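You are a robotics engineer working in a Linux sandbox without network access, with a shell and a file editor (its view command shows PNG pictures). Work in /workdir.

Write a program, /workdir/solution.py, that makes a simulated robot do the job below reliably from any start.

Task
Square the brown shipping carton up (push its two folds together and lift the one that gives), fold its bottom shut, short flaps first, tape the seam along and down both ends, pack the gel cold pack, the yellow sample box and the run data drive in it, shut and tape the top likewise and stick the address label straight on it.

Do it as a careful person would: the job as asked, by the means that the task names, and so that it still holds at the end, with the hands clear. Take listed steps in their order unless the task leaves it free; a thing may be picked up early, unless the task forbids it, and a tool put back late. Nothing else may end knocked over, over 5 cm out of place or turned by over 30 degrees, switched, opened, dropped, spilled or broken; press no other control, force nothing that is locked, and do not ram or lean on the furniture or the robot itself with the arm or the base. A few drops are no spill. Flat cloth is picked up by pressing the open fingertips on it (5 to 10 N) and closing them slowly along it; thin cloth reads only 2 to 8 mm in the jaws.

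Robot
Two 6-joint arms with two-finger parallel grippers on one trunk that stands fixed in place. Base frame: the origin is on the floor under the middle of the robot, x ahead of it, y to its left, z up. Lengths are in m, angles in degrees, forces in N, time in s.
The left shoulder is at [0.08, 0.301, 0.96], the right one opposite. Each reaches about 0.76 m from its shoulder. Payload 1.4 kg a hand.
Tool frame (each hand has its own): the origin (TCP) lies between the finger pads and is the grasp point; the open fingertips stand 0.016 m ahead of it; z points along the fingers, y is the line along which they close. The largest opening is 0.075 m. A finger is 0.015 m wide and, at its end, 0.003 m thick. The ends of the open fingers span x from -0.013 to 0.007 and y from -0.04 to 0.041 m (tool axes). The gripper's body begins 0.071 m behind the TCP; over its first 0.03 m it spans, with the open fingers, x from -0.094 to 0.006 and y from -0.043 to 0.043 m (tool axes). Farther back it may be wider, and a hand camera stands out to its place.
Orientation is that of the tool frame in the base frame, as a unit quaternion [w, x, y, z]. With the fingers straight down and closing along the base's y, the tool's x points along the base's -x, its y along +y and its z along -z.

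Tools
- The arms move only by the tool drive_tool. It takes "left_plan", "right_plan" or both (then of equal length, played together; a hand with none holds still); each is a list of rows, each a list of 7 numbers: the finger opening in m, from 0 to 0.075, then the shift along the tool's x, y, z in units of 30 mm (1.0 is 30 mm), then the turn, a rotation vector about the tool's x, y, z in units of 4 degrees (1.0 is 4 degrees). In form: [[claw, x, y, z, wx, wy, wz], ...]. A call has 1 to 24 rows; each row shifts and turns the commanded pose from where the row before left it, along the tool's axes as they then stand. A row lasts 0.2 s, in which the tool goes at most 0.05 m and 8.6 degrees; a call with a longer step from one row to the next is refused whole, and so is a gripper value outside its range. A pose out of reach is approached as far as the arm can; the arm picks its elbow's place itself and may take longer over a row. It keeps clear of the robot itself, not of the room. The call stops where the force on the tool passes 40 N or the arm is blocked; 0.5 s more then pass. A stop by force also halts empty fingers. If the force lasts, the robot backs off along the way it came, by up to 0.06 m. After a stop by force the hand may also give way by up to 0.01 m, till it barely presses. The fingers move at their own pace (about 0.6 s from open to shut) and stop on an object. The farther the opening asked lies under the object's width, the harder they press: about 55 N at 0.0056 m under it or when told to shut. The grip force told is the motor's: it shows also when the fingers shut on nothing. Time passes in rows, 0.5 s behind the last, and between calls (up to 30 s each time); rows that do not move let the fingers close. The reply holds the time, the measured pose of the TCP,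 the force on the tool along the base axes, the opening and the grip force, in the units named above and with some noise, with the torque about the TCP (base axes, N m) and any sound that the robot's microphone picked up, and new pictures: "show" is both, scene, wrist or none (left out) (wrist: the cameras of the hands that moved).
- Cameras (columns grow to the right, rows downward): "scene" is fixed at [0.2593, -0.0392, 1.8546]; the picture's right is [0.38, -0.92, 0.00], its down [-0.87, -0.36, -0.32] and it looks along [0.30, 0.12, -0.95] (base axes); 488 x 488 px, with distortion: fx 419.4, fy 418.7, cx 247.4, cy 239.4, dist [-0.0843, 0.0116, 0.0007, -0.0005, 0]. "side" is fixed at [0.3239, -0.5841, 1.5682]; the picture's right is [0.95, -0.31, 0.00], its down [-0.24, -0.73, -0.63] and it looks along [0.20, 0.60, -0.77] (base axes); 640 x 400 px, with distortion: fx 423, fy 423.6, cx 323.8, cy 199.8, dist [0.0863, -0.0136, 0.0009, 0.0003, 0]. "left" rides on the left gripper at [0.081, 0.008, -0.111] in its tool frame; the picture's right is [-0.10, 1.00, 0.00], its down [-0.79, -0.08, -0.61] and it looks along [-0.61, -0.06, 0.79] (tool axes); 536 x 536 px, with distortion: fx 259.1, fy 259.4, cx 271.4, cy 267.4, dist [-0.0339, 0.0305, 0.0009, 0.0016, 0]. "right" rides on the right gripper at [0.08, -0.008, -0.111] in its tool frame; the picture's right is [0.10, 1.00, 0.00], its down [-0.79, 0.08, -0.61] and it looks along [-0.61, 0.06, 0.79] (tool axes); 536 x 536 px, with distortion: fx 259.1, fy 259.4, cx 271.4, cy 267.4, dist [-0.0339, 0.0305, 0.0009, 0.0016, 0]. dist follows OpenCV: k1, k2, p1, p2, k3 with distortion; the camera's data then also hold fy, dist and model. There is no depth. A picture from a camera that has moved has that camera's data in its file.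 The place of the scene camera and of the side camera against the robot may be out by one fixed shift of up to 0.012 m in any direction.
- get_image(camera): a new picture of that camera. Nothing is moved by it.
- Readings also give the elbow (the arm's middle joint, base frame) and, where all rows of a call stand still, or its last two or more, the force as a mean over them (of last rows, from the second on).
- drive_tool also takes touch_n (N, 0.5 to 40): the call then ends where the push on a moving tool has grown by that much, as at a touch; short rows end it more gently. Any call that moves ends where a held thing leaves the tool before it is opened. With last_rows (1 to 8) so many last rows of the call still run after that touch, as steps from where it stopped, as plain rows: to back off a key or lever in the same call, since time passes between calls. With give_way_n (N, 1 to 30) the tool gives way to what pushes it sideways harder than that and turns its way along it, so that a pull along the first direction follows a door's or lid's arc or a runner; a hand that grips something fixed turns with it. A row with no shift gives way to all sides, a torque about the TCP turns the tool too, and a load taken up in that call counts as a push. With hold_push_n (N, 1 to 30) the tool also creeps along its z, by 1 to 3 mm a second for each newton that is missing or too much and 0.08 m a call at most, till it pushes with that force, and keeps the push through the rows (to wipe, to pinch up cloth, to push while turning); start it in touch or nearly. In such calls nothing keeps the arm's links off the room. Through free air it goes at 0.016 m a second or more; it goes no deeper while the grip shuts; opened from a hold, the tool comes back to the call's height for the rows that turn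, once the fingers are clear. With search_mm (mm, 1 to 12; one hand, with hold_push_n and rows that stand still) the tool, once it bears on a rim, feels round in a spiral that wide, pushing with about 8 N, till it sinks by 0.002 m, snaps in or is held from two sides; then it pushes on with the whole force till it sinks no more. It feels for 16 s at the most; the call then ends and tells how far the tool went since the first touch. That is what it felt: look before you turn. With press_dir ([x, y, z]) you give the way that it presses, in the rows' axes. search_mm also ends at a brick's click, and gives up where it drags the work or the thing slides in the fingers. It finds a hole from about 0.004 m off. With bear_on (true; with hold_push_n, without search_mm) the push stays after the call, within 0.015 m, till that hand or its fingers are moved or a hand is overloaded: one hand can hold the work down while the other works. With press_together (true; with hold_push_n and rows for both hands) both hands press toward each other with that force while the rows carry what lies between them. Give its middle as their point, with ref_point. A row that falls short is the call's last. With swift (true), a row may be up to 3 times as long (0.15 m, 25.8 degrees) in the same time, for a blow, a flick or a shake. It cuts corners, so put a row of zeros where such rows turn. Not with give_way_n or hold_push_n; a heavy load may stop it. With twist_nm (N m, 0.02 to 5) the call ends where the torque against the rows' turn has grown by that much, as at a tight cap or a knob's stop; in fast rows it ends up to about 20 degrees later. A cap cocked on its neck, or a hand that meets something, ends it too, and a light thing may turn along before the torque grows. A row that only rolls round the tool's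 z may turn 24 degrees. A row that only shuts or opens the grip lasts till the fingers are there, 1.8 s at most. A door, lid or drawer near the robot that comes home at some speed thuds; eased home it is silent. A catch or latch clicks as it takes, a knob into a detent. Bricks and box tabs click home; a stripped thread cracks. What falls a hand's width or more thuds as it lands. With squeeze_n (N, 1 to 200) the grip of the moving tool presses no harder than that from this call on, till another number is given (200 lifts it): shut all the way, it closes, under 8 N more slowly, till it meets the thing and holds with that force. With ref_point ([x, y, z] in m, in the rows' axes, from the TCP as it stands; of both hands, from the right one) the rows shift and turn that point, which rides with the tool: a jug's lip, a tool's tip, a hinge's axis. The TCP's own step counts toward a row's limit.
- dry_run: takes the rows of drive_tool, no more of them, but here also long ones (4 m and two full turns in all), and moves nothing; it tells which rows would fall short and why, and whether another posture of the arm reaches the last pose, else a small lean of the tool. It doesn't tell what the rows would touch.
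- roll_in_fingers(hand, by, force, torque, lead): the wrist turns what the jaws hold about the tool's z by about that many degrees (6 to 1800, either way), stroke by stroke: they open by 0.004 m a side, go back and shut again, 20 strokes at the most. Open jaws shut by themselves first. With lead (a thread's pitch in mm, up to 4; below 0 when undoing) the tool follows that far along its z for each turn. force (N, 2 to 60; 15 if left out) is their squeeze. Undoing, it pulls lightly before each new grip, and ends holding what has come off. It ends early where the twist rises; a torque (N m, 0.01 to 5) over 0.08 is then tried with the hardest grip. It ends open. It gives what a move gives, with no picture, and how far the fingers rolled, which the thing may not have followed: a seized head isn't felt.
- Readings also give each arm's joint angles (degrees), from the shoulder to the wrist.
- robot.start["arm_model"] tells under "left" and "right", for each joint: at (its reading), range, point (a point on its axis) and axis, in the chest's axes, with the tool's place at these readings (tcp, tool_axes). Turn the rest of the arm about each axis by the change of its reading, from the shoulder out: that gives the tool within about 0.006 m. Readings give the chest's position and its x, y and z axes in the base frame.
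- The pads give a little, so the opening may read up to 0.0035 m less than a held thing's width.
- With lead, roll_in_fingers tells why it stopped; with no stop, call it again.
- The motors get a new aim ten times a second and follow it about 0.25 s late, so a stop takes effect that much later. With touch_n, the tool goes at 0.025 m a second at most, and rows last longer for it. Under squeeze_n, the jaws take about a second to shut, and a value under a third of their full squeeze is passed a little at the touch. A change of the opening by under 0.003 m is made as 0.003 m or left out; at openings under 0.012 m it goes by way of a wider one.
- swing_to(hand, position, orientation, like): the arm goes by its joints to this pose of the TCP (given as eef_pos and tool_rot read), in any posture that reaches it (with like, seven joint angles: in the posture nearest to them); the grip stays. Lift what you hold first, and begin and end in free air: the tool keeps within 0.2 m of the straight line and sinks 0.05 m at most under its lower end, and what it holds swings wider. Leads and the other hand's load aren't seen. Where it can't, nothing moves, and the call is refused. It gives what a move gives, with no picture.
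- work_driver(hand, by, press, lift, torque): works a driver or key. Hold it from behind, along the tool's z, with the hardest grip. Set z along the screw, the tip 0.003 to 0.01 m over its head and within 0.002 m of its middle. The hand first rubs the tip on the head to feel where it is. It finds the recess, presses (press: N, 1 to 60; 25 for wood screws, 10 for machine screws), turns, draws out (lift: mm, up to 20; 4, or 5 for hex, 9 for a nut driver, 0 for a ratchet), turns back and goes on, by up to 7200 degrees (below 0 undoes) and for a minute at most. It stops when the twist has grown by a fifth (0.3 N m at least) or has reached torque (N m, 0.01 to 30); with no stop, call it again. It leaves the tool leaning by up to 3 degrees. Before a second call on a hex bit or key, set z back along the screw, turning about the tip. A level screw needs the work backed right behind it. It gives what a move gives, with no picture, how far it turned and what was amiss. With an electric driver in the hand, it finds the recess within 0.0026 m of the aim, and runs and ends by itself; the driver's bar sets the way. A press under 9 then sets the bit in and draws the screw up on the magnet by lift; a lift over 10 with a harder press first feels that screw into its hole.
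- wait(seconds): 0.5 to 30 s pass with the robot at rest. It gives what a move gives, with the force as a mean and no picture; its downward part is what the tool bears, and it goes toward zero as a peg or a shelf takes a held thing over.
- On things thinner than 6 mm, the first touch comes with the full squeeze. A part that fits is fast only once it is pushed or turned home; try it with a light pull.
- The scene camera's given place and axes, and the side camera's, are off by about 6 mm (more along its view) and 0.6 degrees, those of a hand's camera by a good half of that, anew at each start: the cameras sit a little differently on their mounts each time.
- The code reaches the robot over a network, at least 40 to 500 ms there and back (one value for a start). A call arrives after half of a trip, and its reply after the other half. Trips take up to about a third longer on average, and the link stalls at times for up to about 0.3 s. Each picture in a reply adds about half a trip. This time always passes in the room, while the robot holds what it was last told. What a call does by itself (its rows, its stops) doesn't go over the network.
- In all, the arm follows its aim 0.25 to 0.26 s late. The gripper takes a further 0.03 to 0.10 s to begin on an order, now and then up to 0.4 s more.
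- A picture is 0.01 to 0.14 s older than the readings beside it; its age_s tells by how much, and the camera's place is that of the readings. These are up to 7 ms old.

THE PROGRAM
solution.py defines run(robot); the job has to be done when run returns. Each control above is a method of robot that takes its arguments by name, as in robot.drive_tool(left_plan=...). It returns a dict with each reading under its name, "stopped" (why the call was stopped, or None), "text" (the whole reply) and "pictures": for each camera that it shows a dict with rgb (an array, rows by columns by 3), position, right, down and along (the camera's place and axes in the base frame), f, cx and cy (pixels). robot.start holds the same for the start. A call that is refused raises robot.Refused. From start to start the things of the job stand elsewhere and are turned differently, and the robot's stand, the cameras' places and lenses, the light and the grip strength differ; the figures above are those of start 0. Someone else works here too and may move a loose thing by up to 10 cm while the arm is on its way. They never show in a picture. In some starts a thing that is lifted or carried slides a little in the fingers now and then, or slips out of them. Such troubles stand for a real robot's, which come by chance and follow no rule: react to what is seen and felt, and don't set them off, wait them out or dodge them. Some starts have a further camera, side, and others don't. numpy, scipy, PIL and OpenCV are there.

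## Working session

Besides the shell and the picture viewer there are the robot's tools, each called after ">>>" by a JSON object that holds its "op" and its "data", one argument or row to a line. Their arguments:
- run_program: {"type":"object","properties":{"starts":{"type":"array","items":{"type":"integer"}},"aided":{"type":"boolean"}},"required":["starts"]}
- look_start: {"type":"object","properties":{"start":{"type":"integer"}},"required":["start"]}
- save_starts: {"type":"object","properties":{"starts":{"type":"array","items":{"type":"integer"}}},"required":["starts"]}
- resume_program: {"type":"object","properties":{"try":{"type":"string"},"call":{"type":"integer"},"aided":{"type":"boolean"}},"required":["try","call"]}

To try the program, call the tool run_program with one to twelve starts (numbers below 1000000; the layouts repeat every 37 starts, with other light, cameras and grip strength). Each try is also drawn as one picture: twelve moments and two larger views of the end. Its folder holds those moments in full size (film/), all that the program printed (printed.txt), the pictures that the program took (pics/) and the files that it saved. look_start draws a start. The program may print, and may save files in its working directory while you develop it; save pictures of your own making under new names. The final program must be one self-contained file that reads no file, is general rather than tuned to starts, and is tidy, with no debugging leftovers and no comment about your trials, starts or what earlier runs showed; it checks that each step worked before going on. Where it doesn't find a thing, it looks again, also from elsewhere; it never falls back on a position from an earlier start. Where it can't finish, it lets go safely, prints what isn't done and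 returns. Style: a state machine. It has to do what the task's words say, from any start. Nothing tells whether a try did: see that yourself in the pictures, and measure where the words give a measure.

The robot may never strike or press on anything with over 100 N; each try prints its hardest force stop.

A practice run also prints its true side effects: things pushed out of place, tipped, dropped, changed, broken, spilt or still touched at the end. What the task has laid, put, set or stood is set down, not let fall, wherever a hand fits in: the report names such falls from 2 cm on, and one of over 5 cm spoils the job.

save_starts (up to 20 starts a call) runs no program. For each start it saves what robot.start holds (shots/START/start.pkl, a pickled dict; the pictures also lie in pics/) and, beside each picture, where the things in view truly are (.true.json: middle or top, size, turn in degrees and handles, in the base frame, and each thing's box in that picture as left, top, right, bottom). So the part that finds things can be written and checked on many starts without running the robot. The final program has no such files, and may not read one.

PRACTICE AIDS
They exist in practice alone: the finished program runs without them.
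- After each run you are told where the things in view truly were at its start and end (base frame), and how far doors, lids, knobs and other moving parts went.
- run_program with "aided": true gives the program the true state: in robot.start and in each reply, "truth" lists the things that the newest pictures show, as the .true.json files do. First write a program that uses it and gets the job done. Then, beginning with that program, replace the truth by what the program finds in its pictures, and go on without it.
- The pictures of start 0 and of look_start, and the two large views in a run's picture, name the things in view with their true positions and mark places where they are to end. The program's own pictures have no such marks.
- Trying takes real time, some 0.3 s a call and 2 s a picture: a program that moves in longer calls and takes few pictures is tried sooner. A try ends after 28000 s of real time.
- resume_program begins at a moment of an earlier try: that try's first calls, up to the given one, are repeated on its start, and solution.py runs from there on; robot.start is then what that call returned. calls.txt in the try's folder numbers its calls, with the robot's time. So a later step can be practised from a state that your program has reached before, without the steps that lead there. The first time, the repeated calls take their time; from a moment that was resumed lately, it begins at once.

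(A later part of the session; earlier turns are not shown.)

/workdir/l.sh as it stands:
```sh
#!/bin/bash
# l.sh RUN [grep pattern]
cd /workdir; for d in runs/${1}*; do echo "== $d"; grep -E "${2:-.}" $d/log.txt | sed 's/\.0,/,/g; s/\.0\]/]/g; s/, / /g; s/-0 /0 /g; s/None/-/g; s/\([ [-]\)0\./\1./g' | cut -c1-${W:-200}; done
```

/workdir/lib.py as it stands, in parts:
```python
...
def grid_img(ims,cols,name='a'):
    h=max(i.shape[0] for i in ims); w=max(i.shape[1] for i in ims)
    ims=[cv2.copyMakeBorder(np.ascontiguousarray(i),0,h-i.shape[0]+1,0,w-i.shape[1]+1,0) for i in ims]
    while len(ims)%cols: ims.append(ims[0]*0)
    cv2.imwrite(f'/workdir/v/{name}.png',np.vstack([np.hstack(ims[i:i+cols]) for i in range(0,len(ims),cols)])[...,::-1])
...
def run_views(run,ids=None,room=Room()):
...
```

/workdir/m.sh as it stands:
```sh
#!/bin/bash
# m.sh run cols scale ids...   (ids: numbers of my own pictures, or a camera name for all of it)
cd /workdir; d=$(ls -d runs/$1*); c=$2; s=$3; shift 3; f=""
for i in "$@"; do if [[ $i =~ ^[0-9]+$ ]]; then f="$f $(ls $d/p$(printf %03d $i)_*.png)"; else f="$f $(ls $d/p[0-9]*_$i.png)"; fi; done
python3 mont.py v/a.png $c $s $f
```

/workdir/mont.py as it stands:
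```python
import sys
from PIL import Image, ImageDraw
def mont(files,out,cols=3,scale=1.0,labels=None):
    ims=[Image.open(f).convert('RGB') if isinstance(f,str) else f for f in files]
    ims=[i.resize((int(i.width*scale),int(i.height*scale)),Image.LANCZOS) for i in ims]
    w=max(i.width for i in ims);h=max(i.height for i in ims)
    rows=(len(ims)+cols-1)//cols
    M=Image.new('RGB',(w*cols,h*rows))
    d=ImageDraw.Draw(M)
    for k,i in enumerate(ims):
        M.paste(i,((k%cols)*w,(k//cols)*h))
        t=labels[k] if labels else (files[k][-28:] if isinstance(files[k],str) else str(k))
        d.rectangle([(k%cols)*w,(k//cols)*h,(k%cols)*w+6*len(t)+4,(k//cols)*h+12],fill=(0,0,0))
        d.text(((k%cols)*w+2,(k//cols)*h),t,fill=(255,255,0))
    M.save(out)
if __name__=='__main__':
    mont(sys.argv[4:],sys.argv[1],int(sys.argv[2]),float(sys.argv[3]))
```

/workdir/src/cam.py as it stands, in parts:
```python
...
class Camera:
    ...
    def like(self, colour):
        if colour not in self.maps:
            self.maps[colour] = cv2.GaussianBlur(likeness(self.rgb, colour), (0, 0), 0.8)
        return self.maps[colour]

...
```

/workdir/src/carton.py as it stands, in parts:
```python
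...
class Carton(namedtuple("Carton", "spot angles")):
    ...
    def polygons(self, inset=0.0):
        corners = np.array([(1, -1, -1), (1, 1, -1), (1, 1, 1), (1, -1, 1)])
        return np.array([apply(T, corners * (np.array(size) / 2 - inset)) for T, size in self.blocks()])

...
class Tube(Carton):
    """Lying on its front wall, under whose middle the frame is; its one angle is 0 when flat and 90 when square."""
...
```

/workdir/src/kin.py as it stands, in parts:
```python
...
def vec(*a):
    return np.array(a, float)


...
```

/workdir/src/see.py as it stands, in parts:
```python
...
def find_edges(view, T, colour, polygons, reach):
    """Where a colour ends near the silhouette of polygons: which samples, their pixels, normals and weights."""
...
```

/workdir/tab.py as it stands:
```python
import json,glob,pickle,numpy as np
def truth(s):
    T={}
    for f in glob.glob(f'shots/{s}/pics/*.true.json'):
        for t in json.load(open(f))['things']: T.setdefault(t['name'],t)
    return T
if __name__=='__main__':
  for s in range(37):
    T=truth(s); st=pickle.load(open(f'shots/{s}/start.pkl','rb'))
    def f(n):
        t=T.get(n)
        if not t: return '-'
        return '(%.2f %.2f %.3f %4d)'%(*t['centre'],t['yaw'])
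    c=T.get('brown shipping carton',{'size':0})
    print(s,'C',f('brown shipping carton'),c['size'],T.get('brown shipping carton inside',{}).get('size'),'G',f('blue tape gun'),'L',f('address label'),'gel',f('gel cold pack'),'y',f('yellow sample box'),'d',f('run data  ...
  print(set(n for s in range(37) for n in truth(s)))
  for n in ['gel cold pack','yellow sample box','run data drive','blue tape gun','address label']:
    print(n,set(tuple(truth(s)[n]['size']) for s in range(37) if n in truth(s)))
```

>>> {"op": "resume_program", "data": {
  "try": "058_start4",
  "call": 75,
  "aided": true
}}

```text
start 4: the program ran to its end; ended at 158 s after 5 calls; force stops 1, the hardest at 49 N; side effects: parcel right is still touched; parcel left is still touched; picture: runs/059_start4/film.png
truly, at the start (base frame, m): brown shipping carton middle [0.413, 0.067, 0.742], turned -55.0 degrees; gel cold pack middle [0.467, 0.517, 0.757], turned -168.0 degrees; brown shipping carton inside top [0.376, 0.041, 0.828], turned -55.0 degrees; yellow sample box middle [0.476, 0.425, 0.765], turned -171.0 degrees; run data drive middle [0.485, 0.333, 0.754], turned -175.0 degrees; address label middle [0.399, -0.475, 0.821], turned -84.0 degrees; brown shipping carton front bottom flap middle [0.336, 0.013, 0.742], turned to 0.0 degrees (shut 90.0, open 0.0); brown shipping carton left bottom flap middle [0.319, 0.044, 0.749], turned to 0.0 degrees (shut 90.0, open 0.0); brown shipping carton back bottom flap middle [0.434, -0.126, 0.752], turned to 0.0 degrees (shut 90.0, open 0.0); outgoing goods board middle [0.476, 0.425, 0.742], turned -174.0 degrees; brown shipping carton left top flap middle [0.466, 0.148, 0.749], turned to 0.0 degrees (shut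 90.0, open 0.0); brown shipping carton left wall middle [0.392, 0.096, 0.749], turned to 2.0 degrees (shut 90.0, open 0.0); brown shipping carton front top flap middle [0.489, 0.121, 0.742], turned to 0.0 degrees (shut 90.0, open 0.0); brown shipping carton back wall middle [0.511, -0.072, 0.752], turned to 178.0 degrees (shut 90.0, open 0.0); blue tape gun middle [0.427, -0.317, 0.774], turned 16.0 degrees; brown shipping carton back top flap middle [0.587, -0.018, 0.752], turned to 0.0 degrees (shut 90.0, open 0.0)
truly, at the end (base frame, m): brown shipping carton middle [0.409, 0.084, 0.756], turned -64.0 degrees; gel cold pack middle [0.467, 0.517, 0.757], turned -168.0 degrees; yellow sample box middle [0.476, 0.425, 0.765], turned -171.0 degrees; run data drive middle [0.485, 0.333, 0.754], turned -175.0 degrees; address label middle [0.399, -0.475, 0.821], turned -84.0 degrees; brown shipping carton left wall middle [0.379, 0.145, 0.811], turned to 44.7 degrees (shut 90.0, open 0.0); brown shipping carton right wall middle [0.485, -0.072, 0.837], turned to 44.7 degrees (shut 90.0, open 0.0); brown shipping carton left bottom flap middle [0.298, 0.105, 0.811], turned to 0.0 degrees (shut 90.0, open 0.0); brown shipping carton left top flap middle [0.46, 0.184, 0.811], turned to 0.0 degrees (shut 90.0, open 0.0); brown shipping carton right bottom flap middle [0.404, -0.112, 0.836], turned to -0.0 degrees (shut 90.0, open 0.0); brown shipping carton back wall middle [0.455, -0.011, 0.892], turned to 135.3 degrees (shut 90.0, open 0.0); brown shipping carton right top flap middle [0.566, -0.033, 0.836], turned to -0.0 degrees (shut 90.0, open 0.0); brown shipping carton front bottom flap middle [0.325, 0.043, 0.756], turned to 0.1 degrees (shut 90.0, open 0.0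); brown shipping carton back bottom flap middle [0.371, -0.052, 0.892], turned to -0.1 degrees (shut 90.0, open 0.0); brown shipping carton front top flap middle [0.493, 0.125, 0.756], turned to 0.3 degrees (shut 90.0, open 0.0); brown shipping carton back top flap middle [0.54, 0.03, 0.892], turned to 0.0 degrees (shut 90.0, open 0.0)
truly, parts that move: brown shipping carton front bottom flap turns from 90 (shut) to 0 (open) degrees: 0 at the start, 0 to 0.1 on the way, 0.1 at the end; brown shipping carton left bottom flap turns from 90 (shut) to 0 (open) degrees: 0 at the start, 0 to 0 on the way, 0 at the end; brown shipping carton back bottom flap turns from 90 (shut) to 0 (open) degrees: 0 at the start, -0.1 to 0 on the way, -0.1 at the end; brown shipping carton left top flap turns from 90 (shut) to 0 (open) degrees: 0 at the start, 0 to 0 on the way, 0 at the end; brown shipping carton left wall turns from 90 (shut) to 0 (open) degrees: 2 at the start, 2 to 51.6 on the way, 44.7 at the end; brown shipping carton front top flap turns from 90 (shut) to 0 (open) degrees: 0 at the start, 0 to 0.3 on the way, 0.3 at the end; brown shipping carton back wall turns from 90 (shut) to 0 (open) degrees: 178 at the start, 128.4 to 178 on the way, 135.3 at the end; brown shipping carton back top flap turns from 90 (shut) to 0 (open) degrees: 0 at the start, 0 to 0 on the way, 0 at the end
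```

```bash
cd /workdir && W=700 ./l.sh 059; ls runs/059*/p0*.png; ./m.sh 059 2 1 $(ls runs/059*/p0*.png | sed 's/.*p0*\([0-9]*\)_.*/\1/')
```

```text
== runs/059_start4
STATE test #46 sim 154 real 0 cpu 1
{'left_eef_pos': [.3459 .1905 .7588] 'left_tool_rot': [.077 -.223 .97 -.049] 'left_wrist_force': [-2.7 2.4 3.1] 'left_moment': [.09 .04 -.01] 'left_grip_width': 0 'left_finger_force': 0 'left_joint angles': [15.1 26 0 129 14.6 89.2 41.1] 'left_elbow': [.191 .2652 1.197] 'right_eef_pos': [.5028 -.1282 .9094] 'right_tool_rot': [.016 -.182 .953 .243] 'right_wrist_force': [0 -1.5 .2] 'right_moment': [.04 .01 -.02] 'right_grip_width': 0 'right_finger_force': 40.6 'right_joint angles': [12.4 63.4 0 27.3 86.5 61.9 -8.5] 'right_elbow': [.31 -.2452 1.078] "left joints allow a turn about the tool's z of": [170 -70] "right joints allow a turn about the tool's z of": [130 -110]}
   now l [-4 115 -1] [-3 87 492] r [1 -236 156] [2 -101 192] p27 front [.409 .084 26] wall 45
END done #51 real 12
runs/059_start4/p023_scene.png
runs/059_start4/p024_side.png
runs/059_start4/p025_left.png
runs/059_start4/p026_right.png
runs/059_start4/p027_side.png
```

View /workdir/v/a.png

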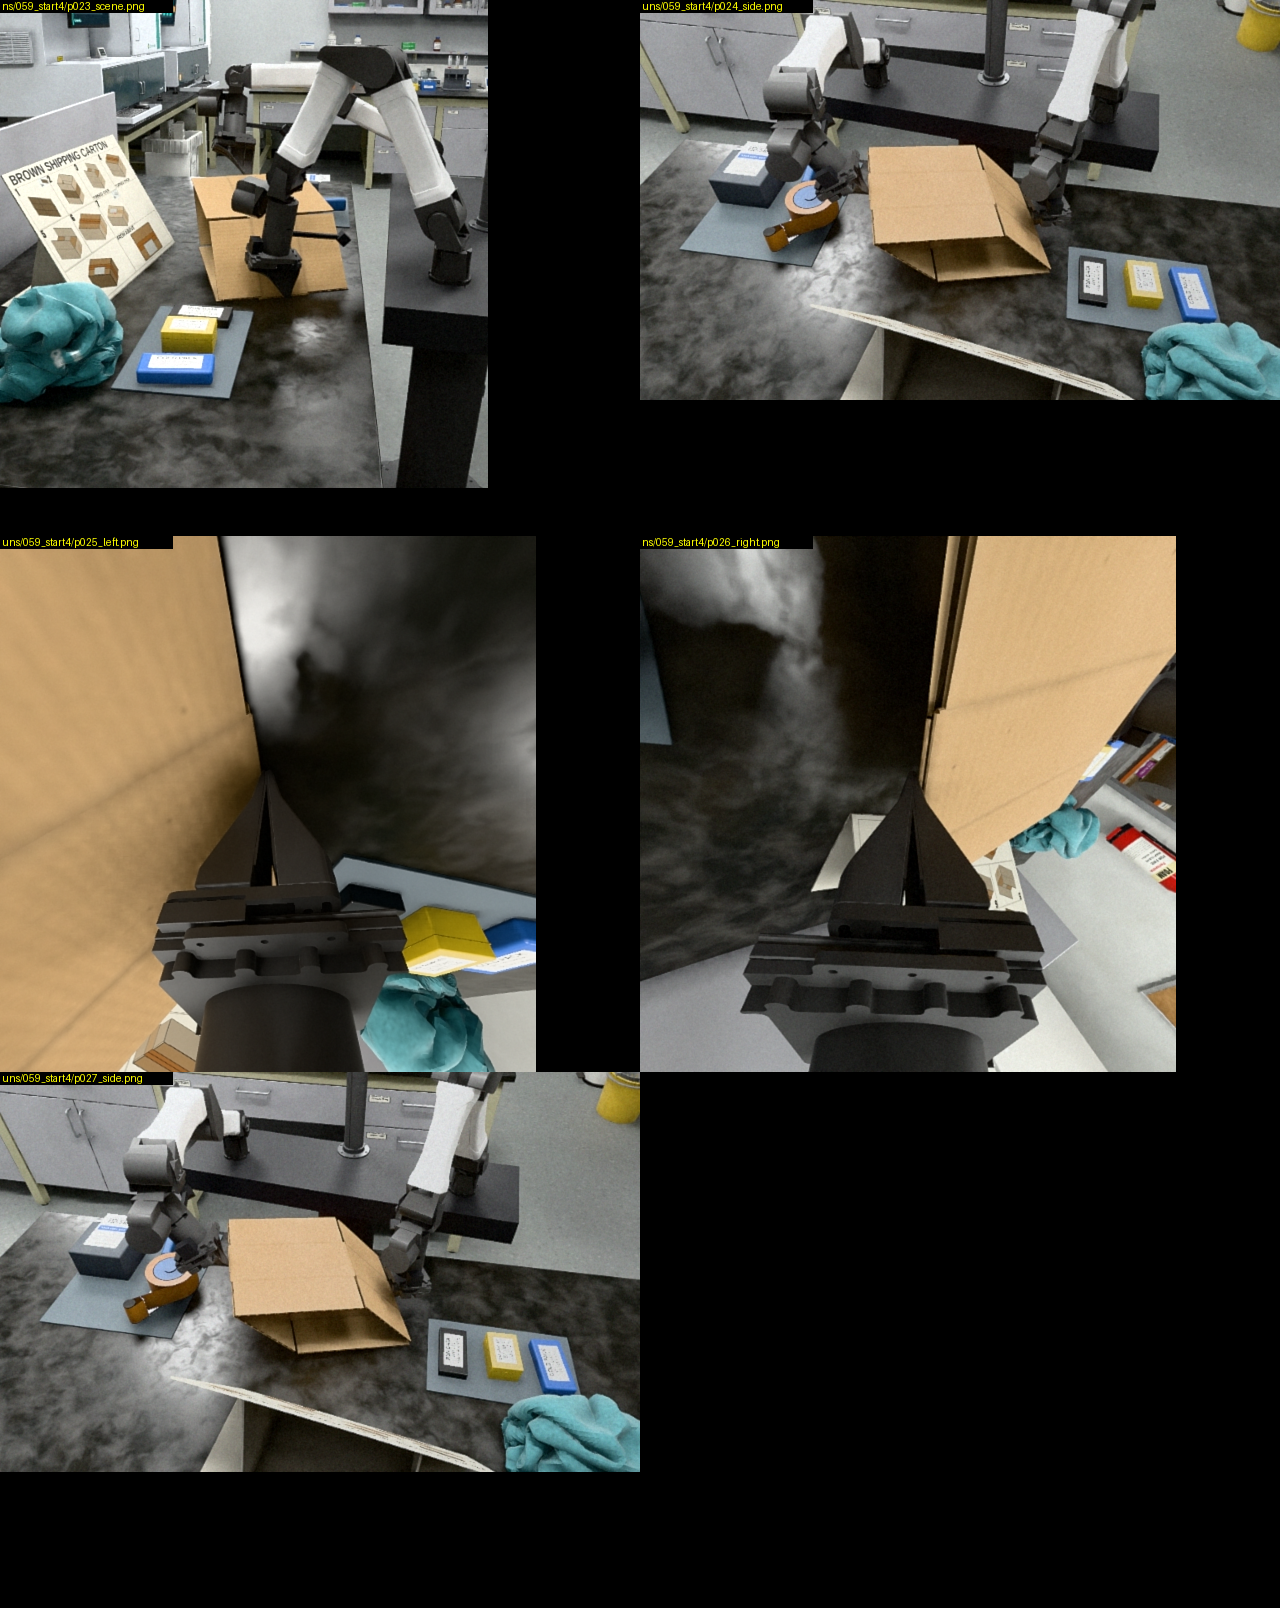

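```bash
cd /workdir; cat src/see.py src/eyes.py; cat lib.py | cut -c1-220
```

```text
def on_table(x):
    return pose((x[0], x[1], TABLE), rz(x[2]))


def frames(spots):
    return poses(spots * (1, 1, 0) + TABLE * UP, spins(2, spots[:, 2]))


def spot(T):
    return vec(T[0, 3], T[1, 3], heading(T[:3, 0]))


def showing(views, colour, points):
    """For each point, how much of a colour the pictures show there, and how many of them show the point."""
    total = count = 0
    for view in views:
        uv, seen = view.project(points)
        total, count = total + seen * view.like(colour)[view.index(uv)], count + seen
    return (total + 0.1) / (count + 0.3), count


def search(views, marks, centre, span, grain):
    """The spot on the table within a span round a centre where a thing's marks best meet their colours."""
    random, grain = np.random.default_rng(0), vec(grain[0], *grain)
    X = centre + span * random.uniform(-1, 1, (int(np.prod(2 * np.asarray(span) / grain + 1)) + 100, 3))
    for shrink in (0.7, 0.5, 0.3, 0.15, 0.07, 0):
        R, places = spins(2, X[:, 2]).transpose(0, 2, 1), X[:, None] * (1, 1, 0) + TABLE * UP
        shares = [showing(views, colour, points @ R + places)[0].mean(1) for colour, points in marks]
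        score = np.exp(np.log(shares).mean(0))
        best = X[np.argsort(-score)[:30]]
        X = np.vstack([best, np.repeat(best, 12, 0) + random.normal(0, shrink, (360, 3)) * np.minimum(grain, span)])
    return best[0], score.max()


def outline(polygons, count=8):
    """Samples along the sides of polygons: for each the point, one a little along and one a little inside."""
    sides = (np.roll(polygons, -1, 1) - polygons)[:, :, None]
    count = max(1, 4 * count // polygons.shape[1])
    p = polygons[:, :, None] + sides * ((np.arange(count) + 0.5) / count)[:, None]
    return np.stack([p, p + 0.01 * sides, p + 0.01 * (polygons.mean(1)[:, None, None] - p)], 3).reshape(-1, 3, 3)


def find_edges(view, T, colour, polygons, reach):
    """Where a colour ends near the silhouette of polygons: which samples, their pixels, normals and weights."""
    uv, seen = view.project(outline(polygons), T)
    normal = (uv[:, 1] - uv[:, 0])[:, ::-1] * (1, -1)
    normal *= -np.sign(((uv[:, 2] - uv[:, 0]) * normal).sum(1, keepdims=True))
    normal /= np.linalg.norm(normal, axis=1, keepdims=True) + 1e-9
    which = np.flatnonzero(seen[:, 0] & ~view.cover(polygons, T)[view.index(uv[:, 0] + 2.2 * normal)])
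    uv, normal, t = uv[which, 0], normal[which], np.arange(-reach - 3, reach + 4)
    if not len(which):
        return which, uv, normal, np.zeros(0)
    grid = (uv[:, None] + normal[:, None] * t[:, None]).astype(np.float32)
    strip = cv2.remap(view.rgb, grid[..., 0], grid[..., 1], cv2.INTER_LINEAR, borderMode=cv2.BORDER_REPLICATE)
    like, slope = likeness(strip, colour), np.linalg.norm(np.gradient(strip.astype(float), axis=1), axis=2)
    contrast = np.maximum((like[:, :-6] + like[:, 1:-5]) / 2 - np.minimum(like[:, 5:-1], like[:, 6:]), 0)
    score = contrast * slope[:, 3:-3] * np.exp(-0.7 * (t[3:-3] / reach) ** 2) * view.clear[view.index(grid[:, 6:])]
    rows, best = np.arange(len(uv)), score.argmax(1)
    before, peak, after = (slope[rows, best + k] for k in (2, 3, 4))
    shift = best - reach + np.clip((after - before) / (2 * np.maximum(2 * peak - before - after, 1e-3)), -1, 1)
    weight = (contrast[rows, best] > 0.25) * np.clip(score[rows, best] / 8 - 0.2, 0, 1)
    return which, uv + normal * shift[:, None], normal, weight


def fit_edges(scene, x, spread, reaches):
    """Bend unknowns, each within about its spread, till silhouettes lie on the pictures' edges.

    scene(x) lists (view, its pose, colour, polygons). Gives the unknowns, the doubt left in each, and the share of
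    the visible silhouettes that lies on an edge.
    """
    middle, spread = np.array(x, float), np.asarray(spread, float)
    x = middle.copy()

    def misses(x):
        return np.concatenate([((view.project(outline(polygons)[which, 0], T)[0] - pixels) * normal).sum(1)
                               for (view, T, _, polygons), (which, pixels, normal, _) in zip(scene(x), found)])

    for reach in reaches:
        found = [find_edges(*entry, reach) for entry in scene(x)]
        weight, miss = np.concatenate([edges[3] for edges in found]), misses(x)
        J = np.column_stack([misses(x + d) - miss for d in np.diag(spread * 1e-3)]) * 1e3
        step, scale = np.zeros(len(x)), max(1.0, reach / 5)
        for _ in range(6):
            w = weight / (scale ** 2 + (miss + J @ step) ** 2) / 3
            step = np.linalg.solve(J.T * w @ J + np.eye(len(x)), (middle - x) / spread - J.T * w @ miss)
        x, miss = x + step * spread, miss + J @ step
    doubt = np.sqrt(np.diag(np.linalg.inv(J.T * w @ J + np.eye(len(x))))) * spread
    return x, doubt, ((weight > 0) & (np.abs(miss) < 2.5)).sum() / max(len(miss), 1)


def find(views, thing, centre, span):
    """The frame on the table of a thing that lies within a span round a spot, or None."""
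    x, score = search(views, thing.marks, centre, span, thing.grain)
    x, doubt, share = fit_edges(lambda x: [(view, view.T, colour, apply(on_table(x), polygons))
                                           for view in views for colour, polygons in thing.parts],
                                x, (0.01, 0.01, 6), (9, 8, 5, 4, 3))
    find.last = x, score, doubt, share #D
    return on_table(x) if score > thing.least and share > 0.3 else None


def find_brink(views):
    """The frame of the table's front edge: the line on its top that shows as an edge in all the pictures."""
    X = np.array([(x, 0, yaw) for x in np.arange(0.14, 0.44, 0.004) for yaw in np.arange(-12, 12.1, 0.75)])
    pairs = np.array([[(x, y, 0) for y in np.arange(-0.5, 0.5, 0.025)] for x in (-0.006, 0.006)])
    points = np.array([apply(on_table(x), pairs) for x in X])
    total, count = 0, 100
    for view in views:
        uv, seen = view.project(points)
        grey = np.log(cv2.GaussianBlur(view.rgb.mean(2), (0, 0), 1) + 15)[view.index(uv)]
        seen = (seen & (view.like("card")[view.index(uv)] < 0.3)).all(1)
        total, count = total + (seen * np.minimum(np.abs(grey[:, 0] - grey[:, 1]), 0.4)).sum(1), count + seen.sum(1)
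    find_brink.last = (total / count).max(), np.median(total / count) #D
    return on_table(X[np.argmax(total / count)])


def base_per_zero(side):
    """The arms read true with their fingers straight down, so errors of the joints' zeros come with one of the base."""
    places = [(vec(0.06, 0.3 * SIGN[side], z) + rz(a) @ vec(r, 0, 0), aim(a, 0))
              for a in (-40, 0, 40) for r in (0.25, 0.35, 0.45) for z in (0.78, 0.92)]
    Q = ik_rows(side, np.array([pose(p, R) for p, R in places]), AS_READ)[0]
    tips = np.array([arm_points(side, Q, 1e-4 * row)[4][:, :3, 3].ravel() for row in np.eye(13, 12)])
    J = (tips[:12] - tips[12]).T
    return -np.linalg.lstsq(J[:, :6], J[:, 6:], rcond=None)[0]


class Eyes:
    """Takes pictures, each with the true place of its camera and with the arms masked out."""

    def __init__(self, arms):
        self.arms, start = arms, arms.robot.start
        self.fixed = [name for name in start["pictures"] if name not in SIDES]
        self.mount = {name: np.zeros(6) for name in [*self.fixed, *SIDES]}

    def look(self, *names):
        arms, views = self.arms, []
        for name in names:
            joints = arms.joints(name) if name in SIDES else None
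            view = Camera(arms.call("get_image", camera=name)["pictures"][name], name, joints)
            view.T = view.place(self.mount[name])
            for side in SIDES:
                centres, radii = arms.balls(side)
                view.hide(centres[0], radii + (0.001 if side == name else 0.006))
            views.append(view)
        return views

    def overview(self, *hands):
        return self.look(*self.fixed, *hands)

    def viewpoints(self, side, point, distances, other):
        """Tool poses from which a hand's camera looks down on a point, and the ways in which it looks."""
        ways = ATTITUDES @ vec(-sin(19), 0, cos(19))
        R, ways = ATTITUDES[ways[:, 2] < -0.3], ways[ways[:, 2] < -0.3]
        T = poses(point - ways * np.resize(distances, len(R))[:, None] - R @ hand_balls(0)[-2, :3], R)
        good = rate(self.arms.room, side, [T], 0.075, others=[other], touch=()) > 0.95
        return T[good], ways[good]

    def lookout(self, side, point, distance, swerve, dip, other):
        """A tool pose that shows a point from the arm's own side, or from so many degrees round it."""
        wanted = rz(heading(point - vec(0.06, 0.3 * SIGN[side], 0)) + swerve) @ vec(cos(dip), 0, -sin(dip))
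        T, ways = self.viewpoints(side, point, distance, other)
        if not len(T):
            return self.arms.at(side)
        return T[np.argmax(ways @ wanted - np.abs(ik_rows(side, T)[0][:, 5]) / 600)]

    def tour(self, side, point, count):
        """Pictures of a point from postures that differ as much as may be."""
        T, ways = self.viewpoints(side, point, np.linspace(0.32, 0.42, 7), self.arms.balls(other_side(side)))
        T = T[ways[:, 2] < -0.6]
        Q = ik_rows(side, np.concatenate([self.arms.at(side)[None], T]))[0] * vec(1.5, 1.5, 1, 1, 1, 0.6)
        chosen, views, last = [0], [], 0
        for _ in range(count):
            chosen.append(np.linalg.norm(Q[:, None] - Q[chosen], axis=2).min(1).argmax())
        for _ in range(count):
            chosen.remove(last)
            last = min(chosen, key=lambda i: np.abs(Q[i] - Q[last]).max())
            self.arms.go({side: T[last - 1]})
            views += self.look(side)
        return views

    def calibrate(self, views, carton):
        """Learn the faults of the arms and the seats of all cameras from pictures of the flat carton."""
        names, (colour, panels), coupling = list(self.mount), THINGS["flat carton"].parts[0], both(base_per_zero)
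        spread = [0.015, 0.015, 1.5] + [0.002, 0.002, 0.002, 0.3, 0.3, 0.2, 0.5, 0.8, 0.6, 2.5, 1.5, 1.5] * 2
        for name in names:
            spread += [0.003, 0.003, 0.006, 0.35, 0.35, 0.35] if name in SIDES else [0.008, 0.008, 0.012, 0.5, 0.5, 0.5]

        def unpack(x):
            faults = {side: v + np.r_[coupling[side] @ v[6:], np.zeros(6)] for side, v in zip(SIDES, x[3:27].reshape(2, 12))}
            return faults, dict(zip(names, x[27:].reshape(-1, 6)))

        def scene(x):
            (faults, mount), polygons = unpack(x), apply(on_table(x), panels)
            return [(view, view.place(mount[view.name], faults.get(view.name)), colour, polygons) for view in views]

        x, _, share = fit_edges(scene, np.r_[spot(carton), np.zeros(len(spread) - 3)], spread, (45, 30, 16, 8, 4, 4))
        if share > 0.78:
            faults, self.mount = unpack(x)
            FAULTS.update(faults)
            for view in views:
                view.T = view.place(self.mount[view.name])
        self.last = x, share; log('calibration', share, x[:3], *FAULTS.values()) #D
        return share > 0.78
import os
def log(*a): pass
for f in open('/workdir/src/order').read().split(): exec(compile(open('/workdir/src/'+f).read(),f,'exec'))
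import pickle,glob,json
np.set_printoptions(precision=3,suppress=True,linewidth=200)
def pk(run,i): return pickle.load(open(glob.glob(f'/workdir/runs/{run}*/p{int(i):03d}_*.pkl')[0],'rb'))
from tab import truth
def start(s): return pickle.load(open(f'/workdir/shots/{s}/start.pkl','rb'))
def grid_img(ims,cols,name='a'):
    h=max(i.shape[0] for i in ims); w=max(i.shape[1] for i in ims)
    ims=[cv2.copyMakeBorder(np.ascontiguousarray(i),0,h-i.shape[0]+1,0,w-i.shape[1]+1,0) for i in ims]
    while len(ims)%cols: ims.append(ims[0]*0)
    cv2.imwrite(f'/workdir/v/{name}.png',np.vstack([np.hstack(ims[i:i+cols]) for i in range(0,len(ims),cols)])[...,::-1])
def tag(im,t): im=np.ascontiguousarray(im); cv2.putText(im,str(t),(3,14),0,.5,(255,255,0),1); return im
def cam(run,i):
    d=pk(run,i); f=glob.glob(f'/workdir/runs/{run}*/p{int(i):03d}_*.png')[0]; d['rgb']=cv2.imread(f)[...,::-1].copy(); return Camera(d),d
def cuboid(T,size):
    P=apply(T,np.array([(x,y,z) for x in(-.5,.5) for y in(-.5,.5) for z in(-.5,.5)])*size)
    return [(P[i],P[j]) for i in range(8) for j in range(i) if bin(i^j).count('1')==1]
def draw(im,c,segs,col=(255,0,0),k=1,T=None):
    for a,b in segs:
        uv,ok=c.project(np.linspace(a,b,8),T)
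        for i in range(7):
            if ok[i] and ok[i+1]: cv2.line(im,tuple((((uv[i]+.5)*k-.5)*16).astype(int)),tuple((((uv[i+1]+.5)*k-.5)*16).astype(int)),col,1,cv2.LINE_AA,4)
    return im
def flat_frame(T):
    g=lambda n:T.get('brown shipping carton '+n,T.get(n))
    c=np.array(T['brown shipping carton']['centre']); w=g('back wall')
    yaw=heading(c-w['pivot'])-90 if w else T['brown shipping carton']['yaw']+90
    return pose(vec(*c[:2],0.74),rz(yaw))
def gun_frame(T):
    t=T['blue tape gun']; return pose(t['handles'][0], rz(heading(np.array(t['centre']) - t['handles'][0]) - 10.5))
def sample(c,P,image=None):
    uv,seen=c.project(P); uv=uv.astype(np.float32); return cv2.remap(c.rgb if image is None else image,uv[...,0],uv[...,1],cv2.INTER_LINEAR),seen
def start_views(s,names=('scene','side'),room=Room()):
    st=start(s); V=[]
    for n in names:
        c=Camera(st['pictures'][n],n)
        for k in SIDES:
            b=room.balls(k,ik(k,read_pose(st,k),AS_READ)[0],.075); c.hide(b[0][0],b[1]+.004)
        V.append(c)
    return V
def polys(im,c,P,col=(255,0,0),k=1,T=None): return draw(im,c,[(p[i-1],p[i]) for p in P for i in range(len(p))],col,k,T)
def true_spot(T,n):
    if n=='flat carton': return spot(flat_frame(T)) if 'brown shipping carton' in T else None
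    if n=='tape gun': return spot(gun_frame(T)) if 'blue tape gun' in T else None
    if n in T: return vec(*T[n]['centre'][:2],T[n]['yaw']+90*(n=='address label'))
def run_views(run,ids=None,room=Room()):
    V=[]
    for f in sorted(glob.glob(f'/workdir/runs/{run}/p[0-9]*.pkl') or glob.glob(f'/workdir/runs/{run}_*/p[0-9]*.pkl')):
        i=int(f.split('/')[-1][1:4]); n=f.split('_')[-1][:-4]
        if ids is not None and i not in ids: continue
        d=pickle.load(open(f,'rb')); d['rgb']=cv2.imread(f[:-3]+'png')[...,::-1].copy(); q=both(lambda k:ik(k,read_pose(d['r'],k),AS_READ)[0])
        c=Camera(d,n,q.get(n)); c.i=i; c.d=d
        if 'faults' in d: FAULTS.update(d['faults']); c.T=c.place(d['mount'][n]); room.load=d['load']
        for k in SIDES: b=room.balls(k,q[k],d['r'][k+'_grip_width']); c.hide(b[0][0],b[1]+(.001 if k==n else .006))
        V.append(c)
    return V
def bare_eyes(names=('scene','side')):
    e=Eyes.__new__(Eyes); e.fixed=list(names); e.mount={n:np.zeros(6) for n in (*names,*SIDES)}; FAULTS.update(both(lambda k:np.zeros(12))); return e
def tri(V,px):
    A=np.zeros((3,3)); b=np.zeros(3)
    for v,p in zip(V,px): d=v.rays(vec(*p)); M=np.eye(3)-np.outer(d,d); A+=M; b+=M@v.T[:3,3]
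    return np.linalg.solve(A,b)
def why(room,side,T,op=0,other=None,skip=(),touch=('carton','table')):
    q,m=ik(side,T); c,r=room.balls(side,q,op); N=['tip']*2+['fin']*2+['fb']*4+['body']*4+['motor','cam','brk']+['load']*len(room.load[side])+['wrist','pitch','elbow','fore','fore','fore','up','up','up','sh']; o=[]
    for n in room.blocks:
        if n.startswith(skip): continue
        R=Room(); R.blocks={n:room.blocks[n]}; g=(R.distance(c[0])-r)[:-1]
        if n.startswith(touch): g[:4]=1
        o.append((round(float(g.min()),3),n,N[g.argmin()]))
    o.append((round(float(apart((c[:,:-10],r[:-10]),(c[:,-3:],r[-3:]+.02))[0]),3),'own'))
    if other is not None: o.append((round(float(apart(shy((c,r)),shy(other))[0]),3),'other'))
    return q.round(),round(m),sorted(o)[:2]
def job_at(run,n,pic=None):
    """Job restored from a snapshot, readings of a picture (else the told joints)"""
    class R: start=start(0)
    job=Job(R); d,f,_=pickle.load(open(sorted(glob.glob(f'/workdir/runs/{run}*/s{n:04d}_*.pk'),key=os.path.getmtime)[-1],'rb')); FAULTS.update(f)
    P=dict(job=job,bench=job.bench,arms=job.arms,room=job.bench.room,eyes=job.bench.eyes,**{k:v for k,v in vars(job).items() if k in('gun','packer','labeller','taper')})
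    for m,o in P.items():
        for k,v in d.get(m,{}).items(): setattr(o,k,globals()[v[1]](*v[2]) if isinstance(v,tuple) and len(v)==3 and isinstance(v[0],str) else v)
    a=job.arms; a.reply=pk(run,pic)['r'] if pic else {**a.reply,**{k+'_joint angles':np.insert(a.told[k],2,0) for k in SIDES},**{k+'_grip_width':a.claw[k] for k in SIDES}}
    return job
```

```bash
cd /workdir && sed -n '/^COLOURS\|^HUES\|^def likeness/,/^class Camera/p' src/cam.py | head -40; cat > /tmp/a.py <<'EOF'
from lib import *
V=run_views('058_start1',range(27,31)); c=Tube(vec(.404,.14,20.99),(4,)); ims=[]
for v in V:
    w,px,n,wt=find_edges(v,v.T,'card',c.polygons(),4); im=v.rgb.copy()
    for p,k in zip(px,wt): cv2.circle(im,tuple(p.round().astype(int)),2,(0,255,0) if k>0 else (255,0,0),-1)
    print(v.name,len(wt),(wt>0).mean()); ims+= [cv2.resize(im,None,fx=.7,fy=.7),cv2.resize(np.dstack([(v.like('card')*255).astype(np.uint8)]*3),None,fx=.7,fy=.7)]
grid_img(ims,4)
EOF
OMP_NUM_THREADS=1 PYTHONPATH=. python3 /tmp/a.py
```

```text
COLOURS = {
    "card": ((19, 25, 44, 50), (0.19, 0.28, 2, 3), (0.08, 0.18, 2, 3)),
    "lit card": ((21, 27, 45, 52), (0.17, 0.26, 0.56, 0.66), (0.35, 0.62, 2, 3)),
    "orange": ((17, 24, 42, 48), (0.42, 0.6, 2, 3), (0.15, 0.3, 2, 3)),
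    "yellow": ((37, 44, 64, 72), (0.18, 0.42, 2, 3), (0.15, 0.3, 2, 3)),
    "blue": ((192, 203, 228, 240), (0.22, 0.42, 2, 3), (0.1, 0.2, 2, 3)),
    "white": (ANY_HUE, (-1, 0, 0.18, 0.3), (0.45, 0.8, 2, 3)),
    "paper": (ANY_HUE, (-1, 0, 0.22, 0.32), (0.3, 0.6, 2, 3)),
    "grey": (ANY_HUE, (-1, 0, 0.24, 0.34), (0.14, 0.28, 0.74, 0.9)),
    "dark": (ANY_HUE, (-1, 0, 0.25, 0.4), (-1, 0, 0.25, 0.8)),
    "plain": (ANY_HUE, (-1, 0, 0.2, 0.3), (-1, 0, 2, 3)),
}


def likeness(rgb, colour):
    """How much each pixel looks like a named colour, from 0 to 1."""
    hue, saturation, value = cv2.split(cv2.cvtColor(rgb.astype(np.float32) / 255, cv2.COLOR_RGB2HSV))
    channels = hue, saturation * 1.1 * value / (value + 0.1), value
    return np.prod([np.interp(c, ramp, (0, 1, 1, 0)) for c, ramp in zip(channels, COLOURS[colour])], 0)


class Camera:Traceback (most recent call last):
  File "/tmp/a.py", line 1, in <module>
    from lib import *
  File "/workdir/lib.py", line 3, in <module>
    for f in open('/workdir/src/order').read().split(): exec(compile(open('/workdir/src/'+f).read(),f,'exec'))
                                                        ~~~~^^^^^^^^^^^^^^^^^^^^^^^^^^^^^^^^^^^^^^^^^^^^^^^^^^
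  File "kin.py", line 5, in <module>
    np.set_printoptions(precision=3,suppress=True,linewidth=200)
    ^^^^^^^^^^
ModuleNotFoundError: No module named 'cv2'
```

View /workdir/v/a.png

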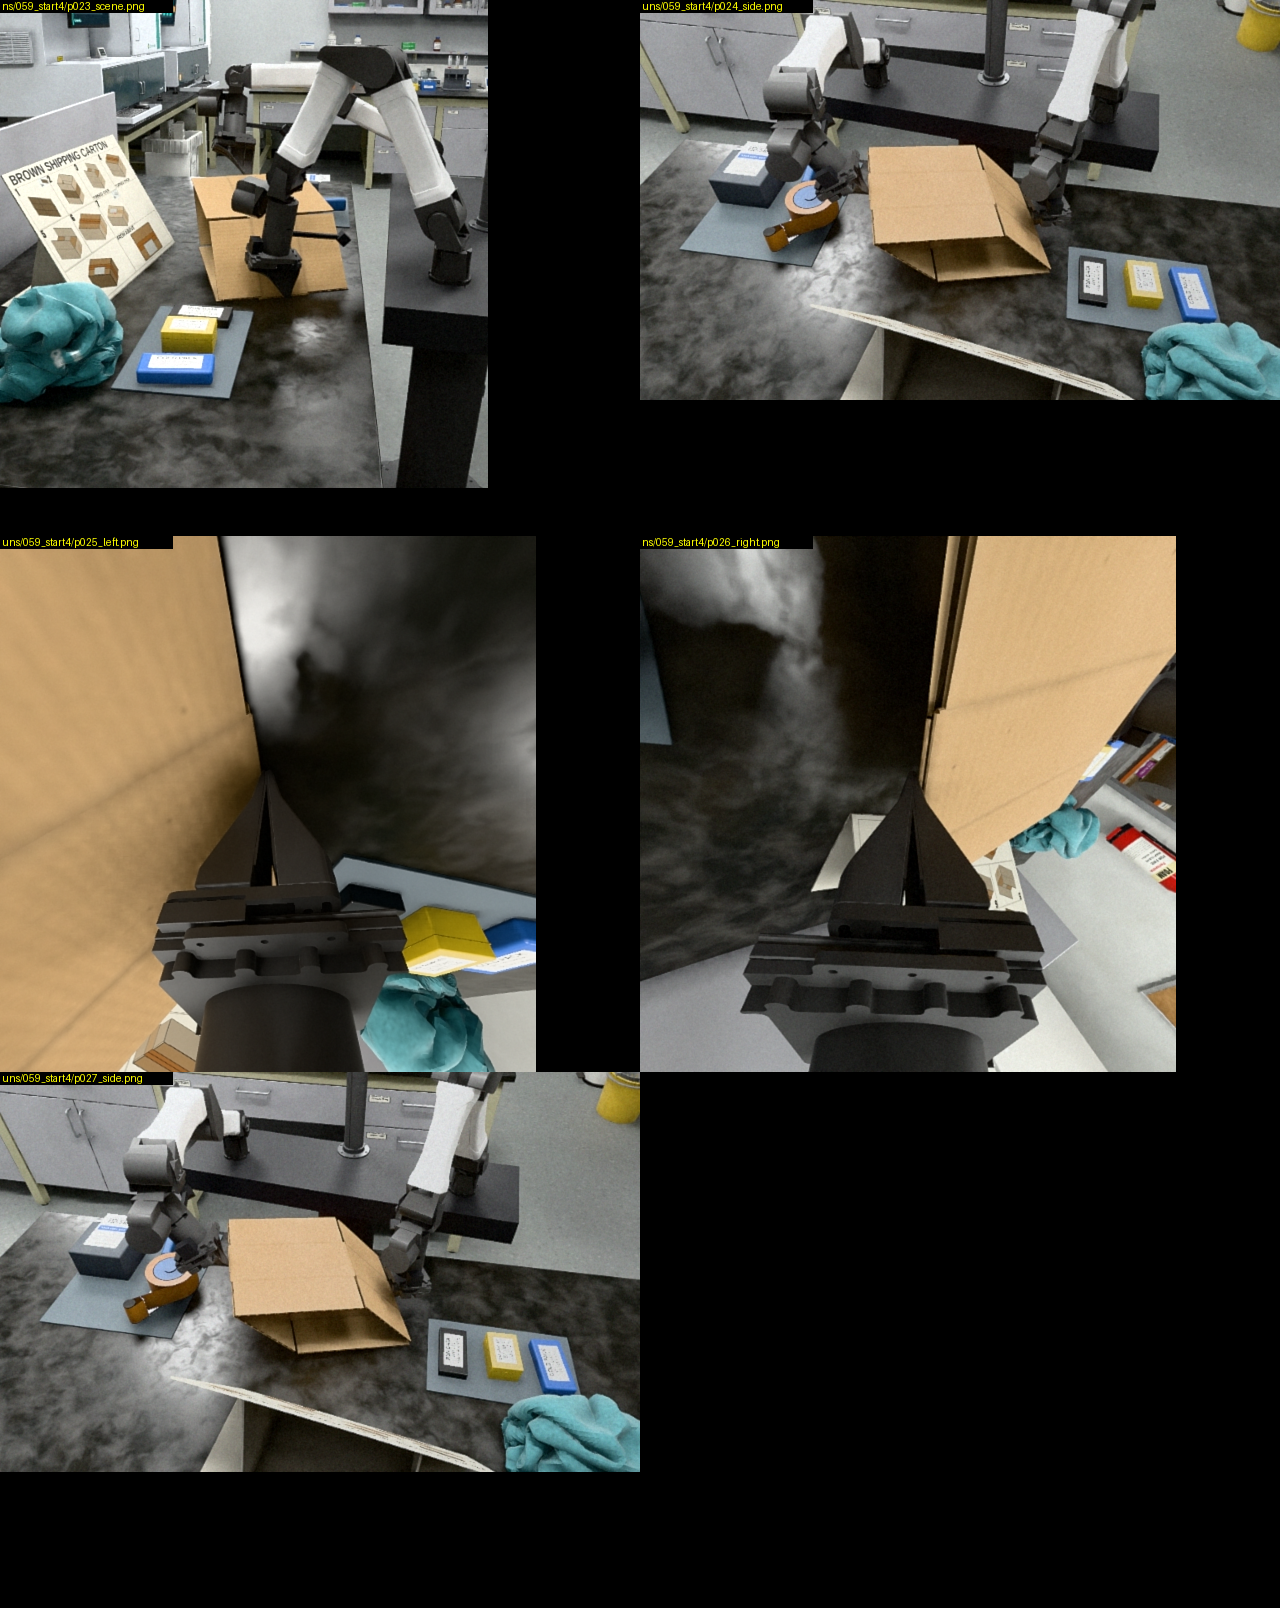

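```bash
cd /workdir && cat > p <<'EOF'
#!/bin/bash
# run python from stdin or file with lib on the path
cd /workdir; export OMP_NUM_THREADS=1 PYTHONPATH=$PYTHONPATH:/workdir; rm -f v/a.png; python3 "${@:--}"
EOF
chmod +x p; ./p /tmp/a.py
```

```text
left 65 0.8615384615384616
right 54 0.8518518518518519
scene 54 0.48148148148148145
side 70 0.6
```

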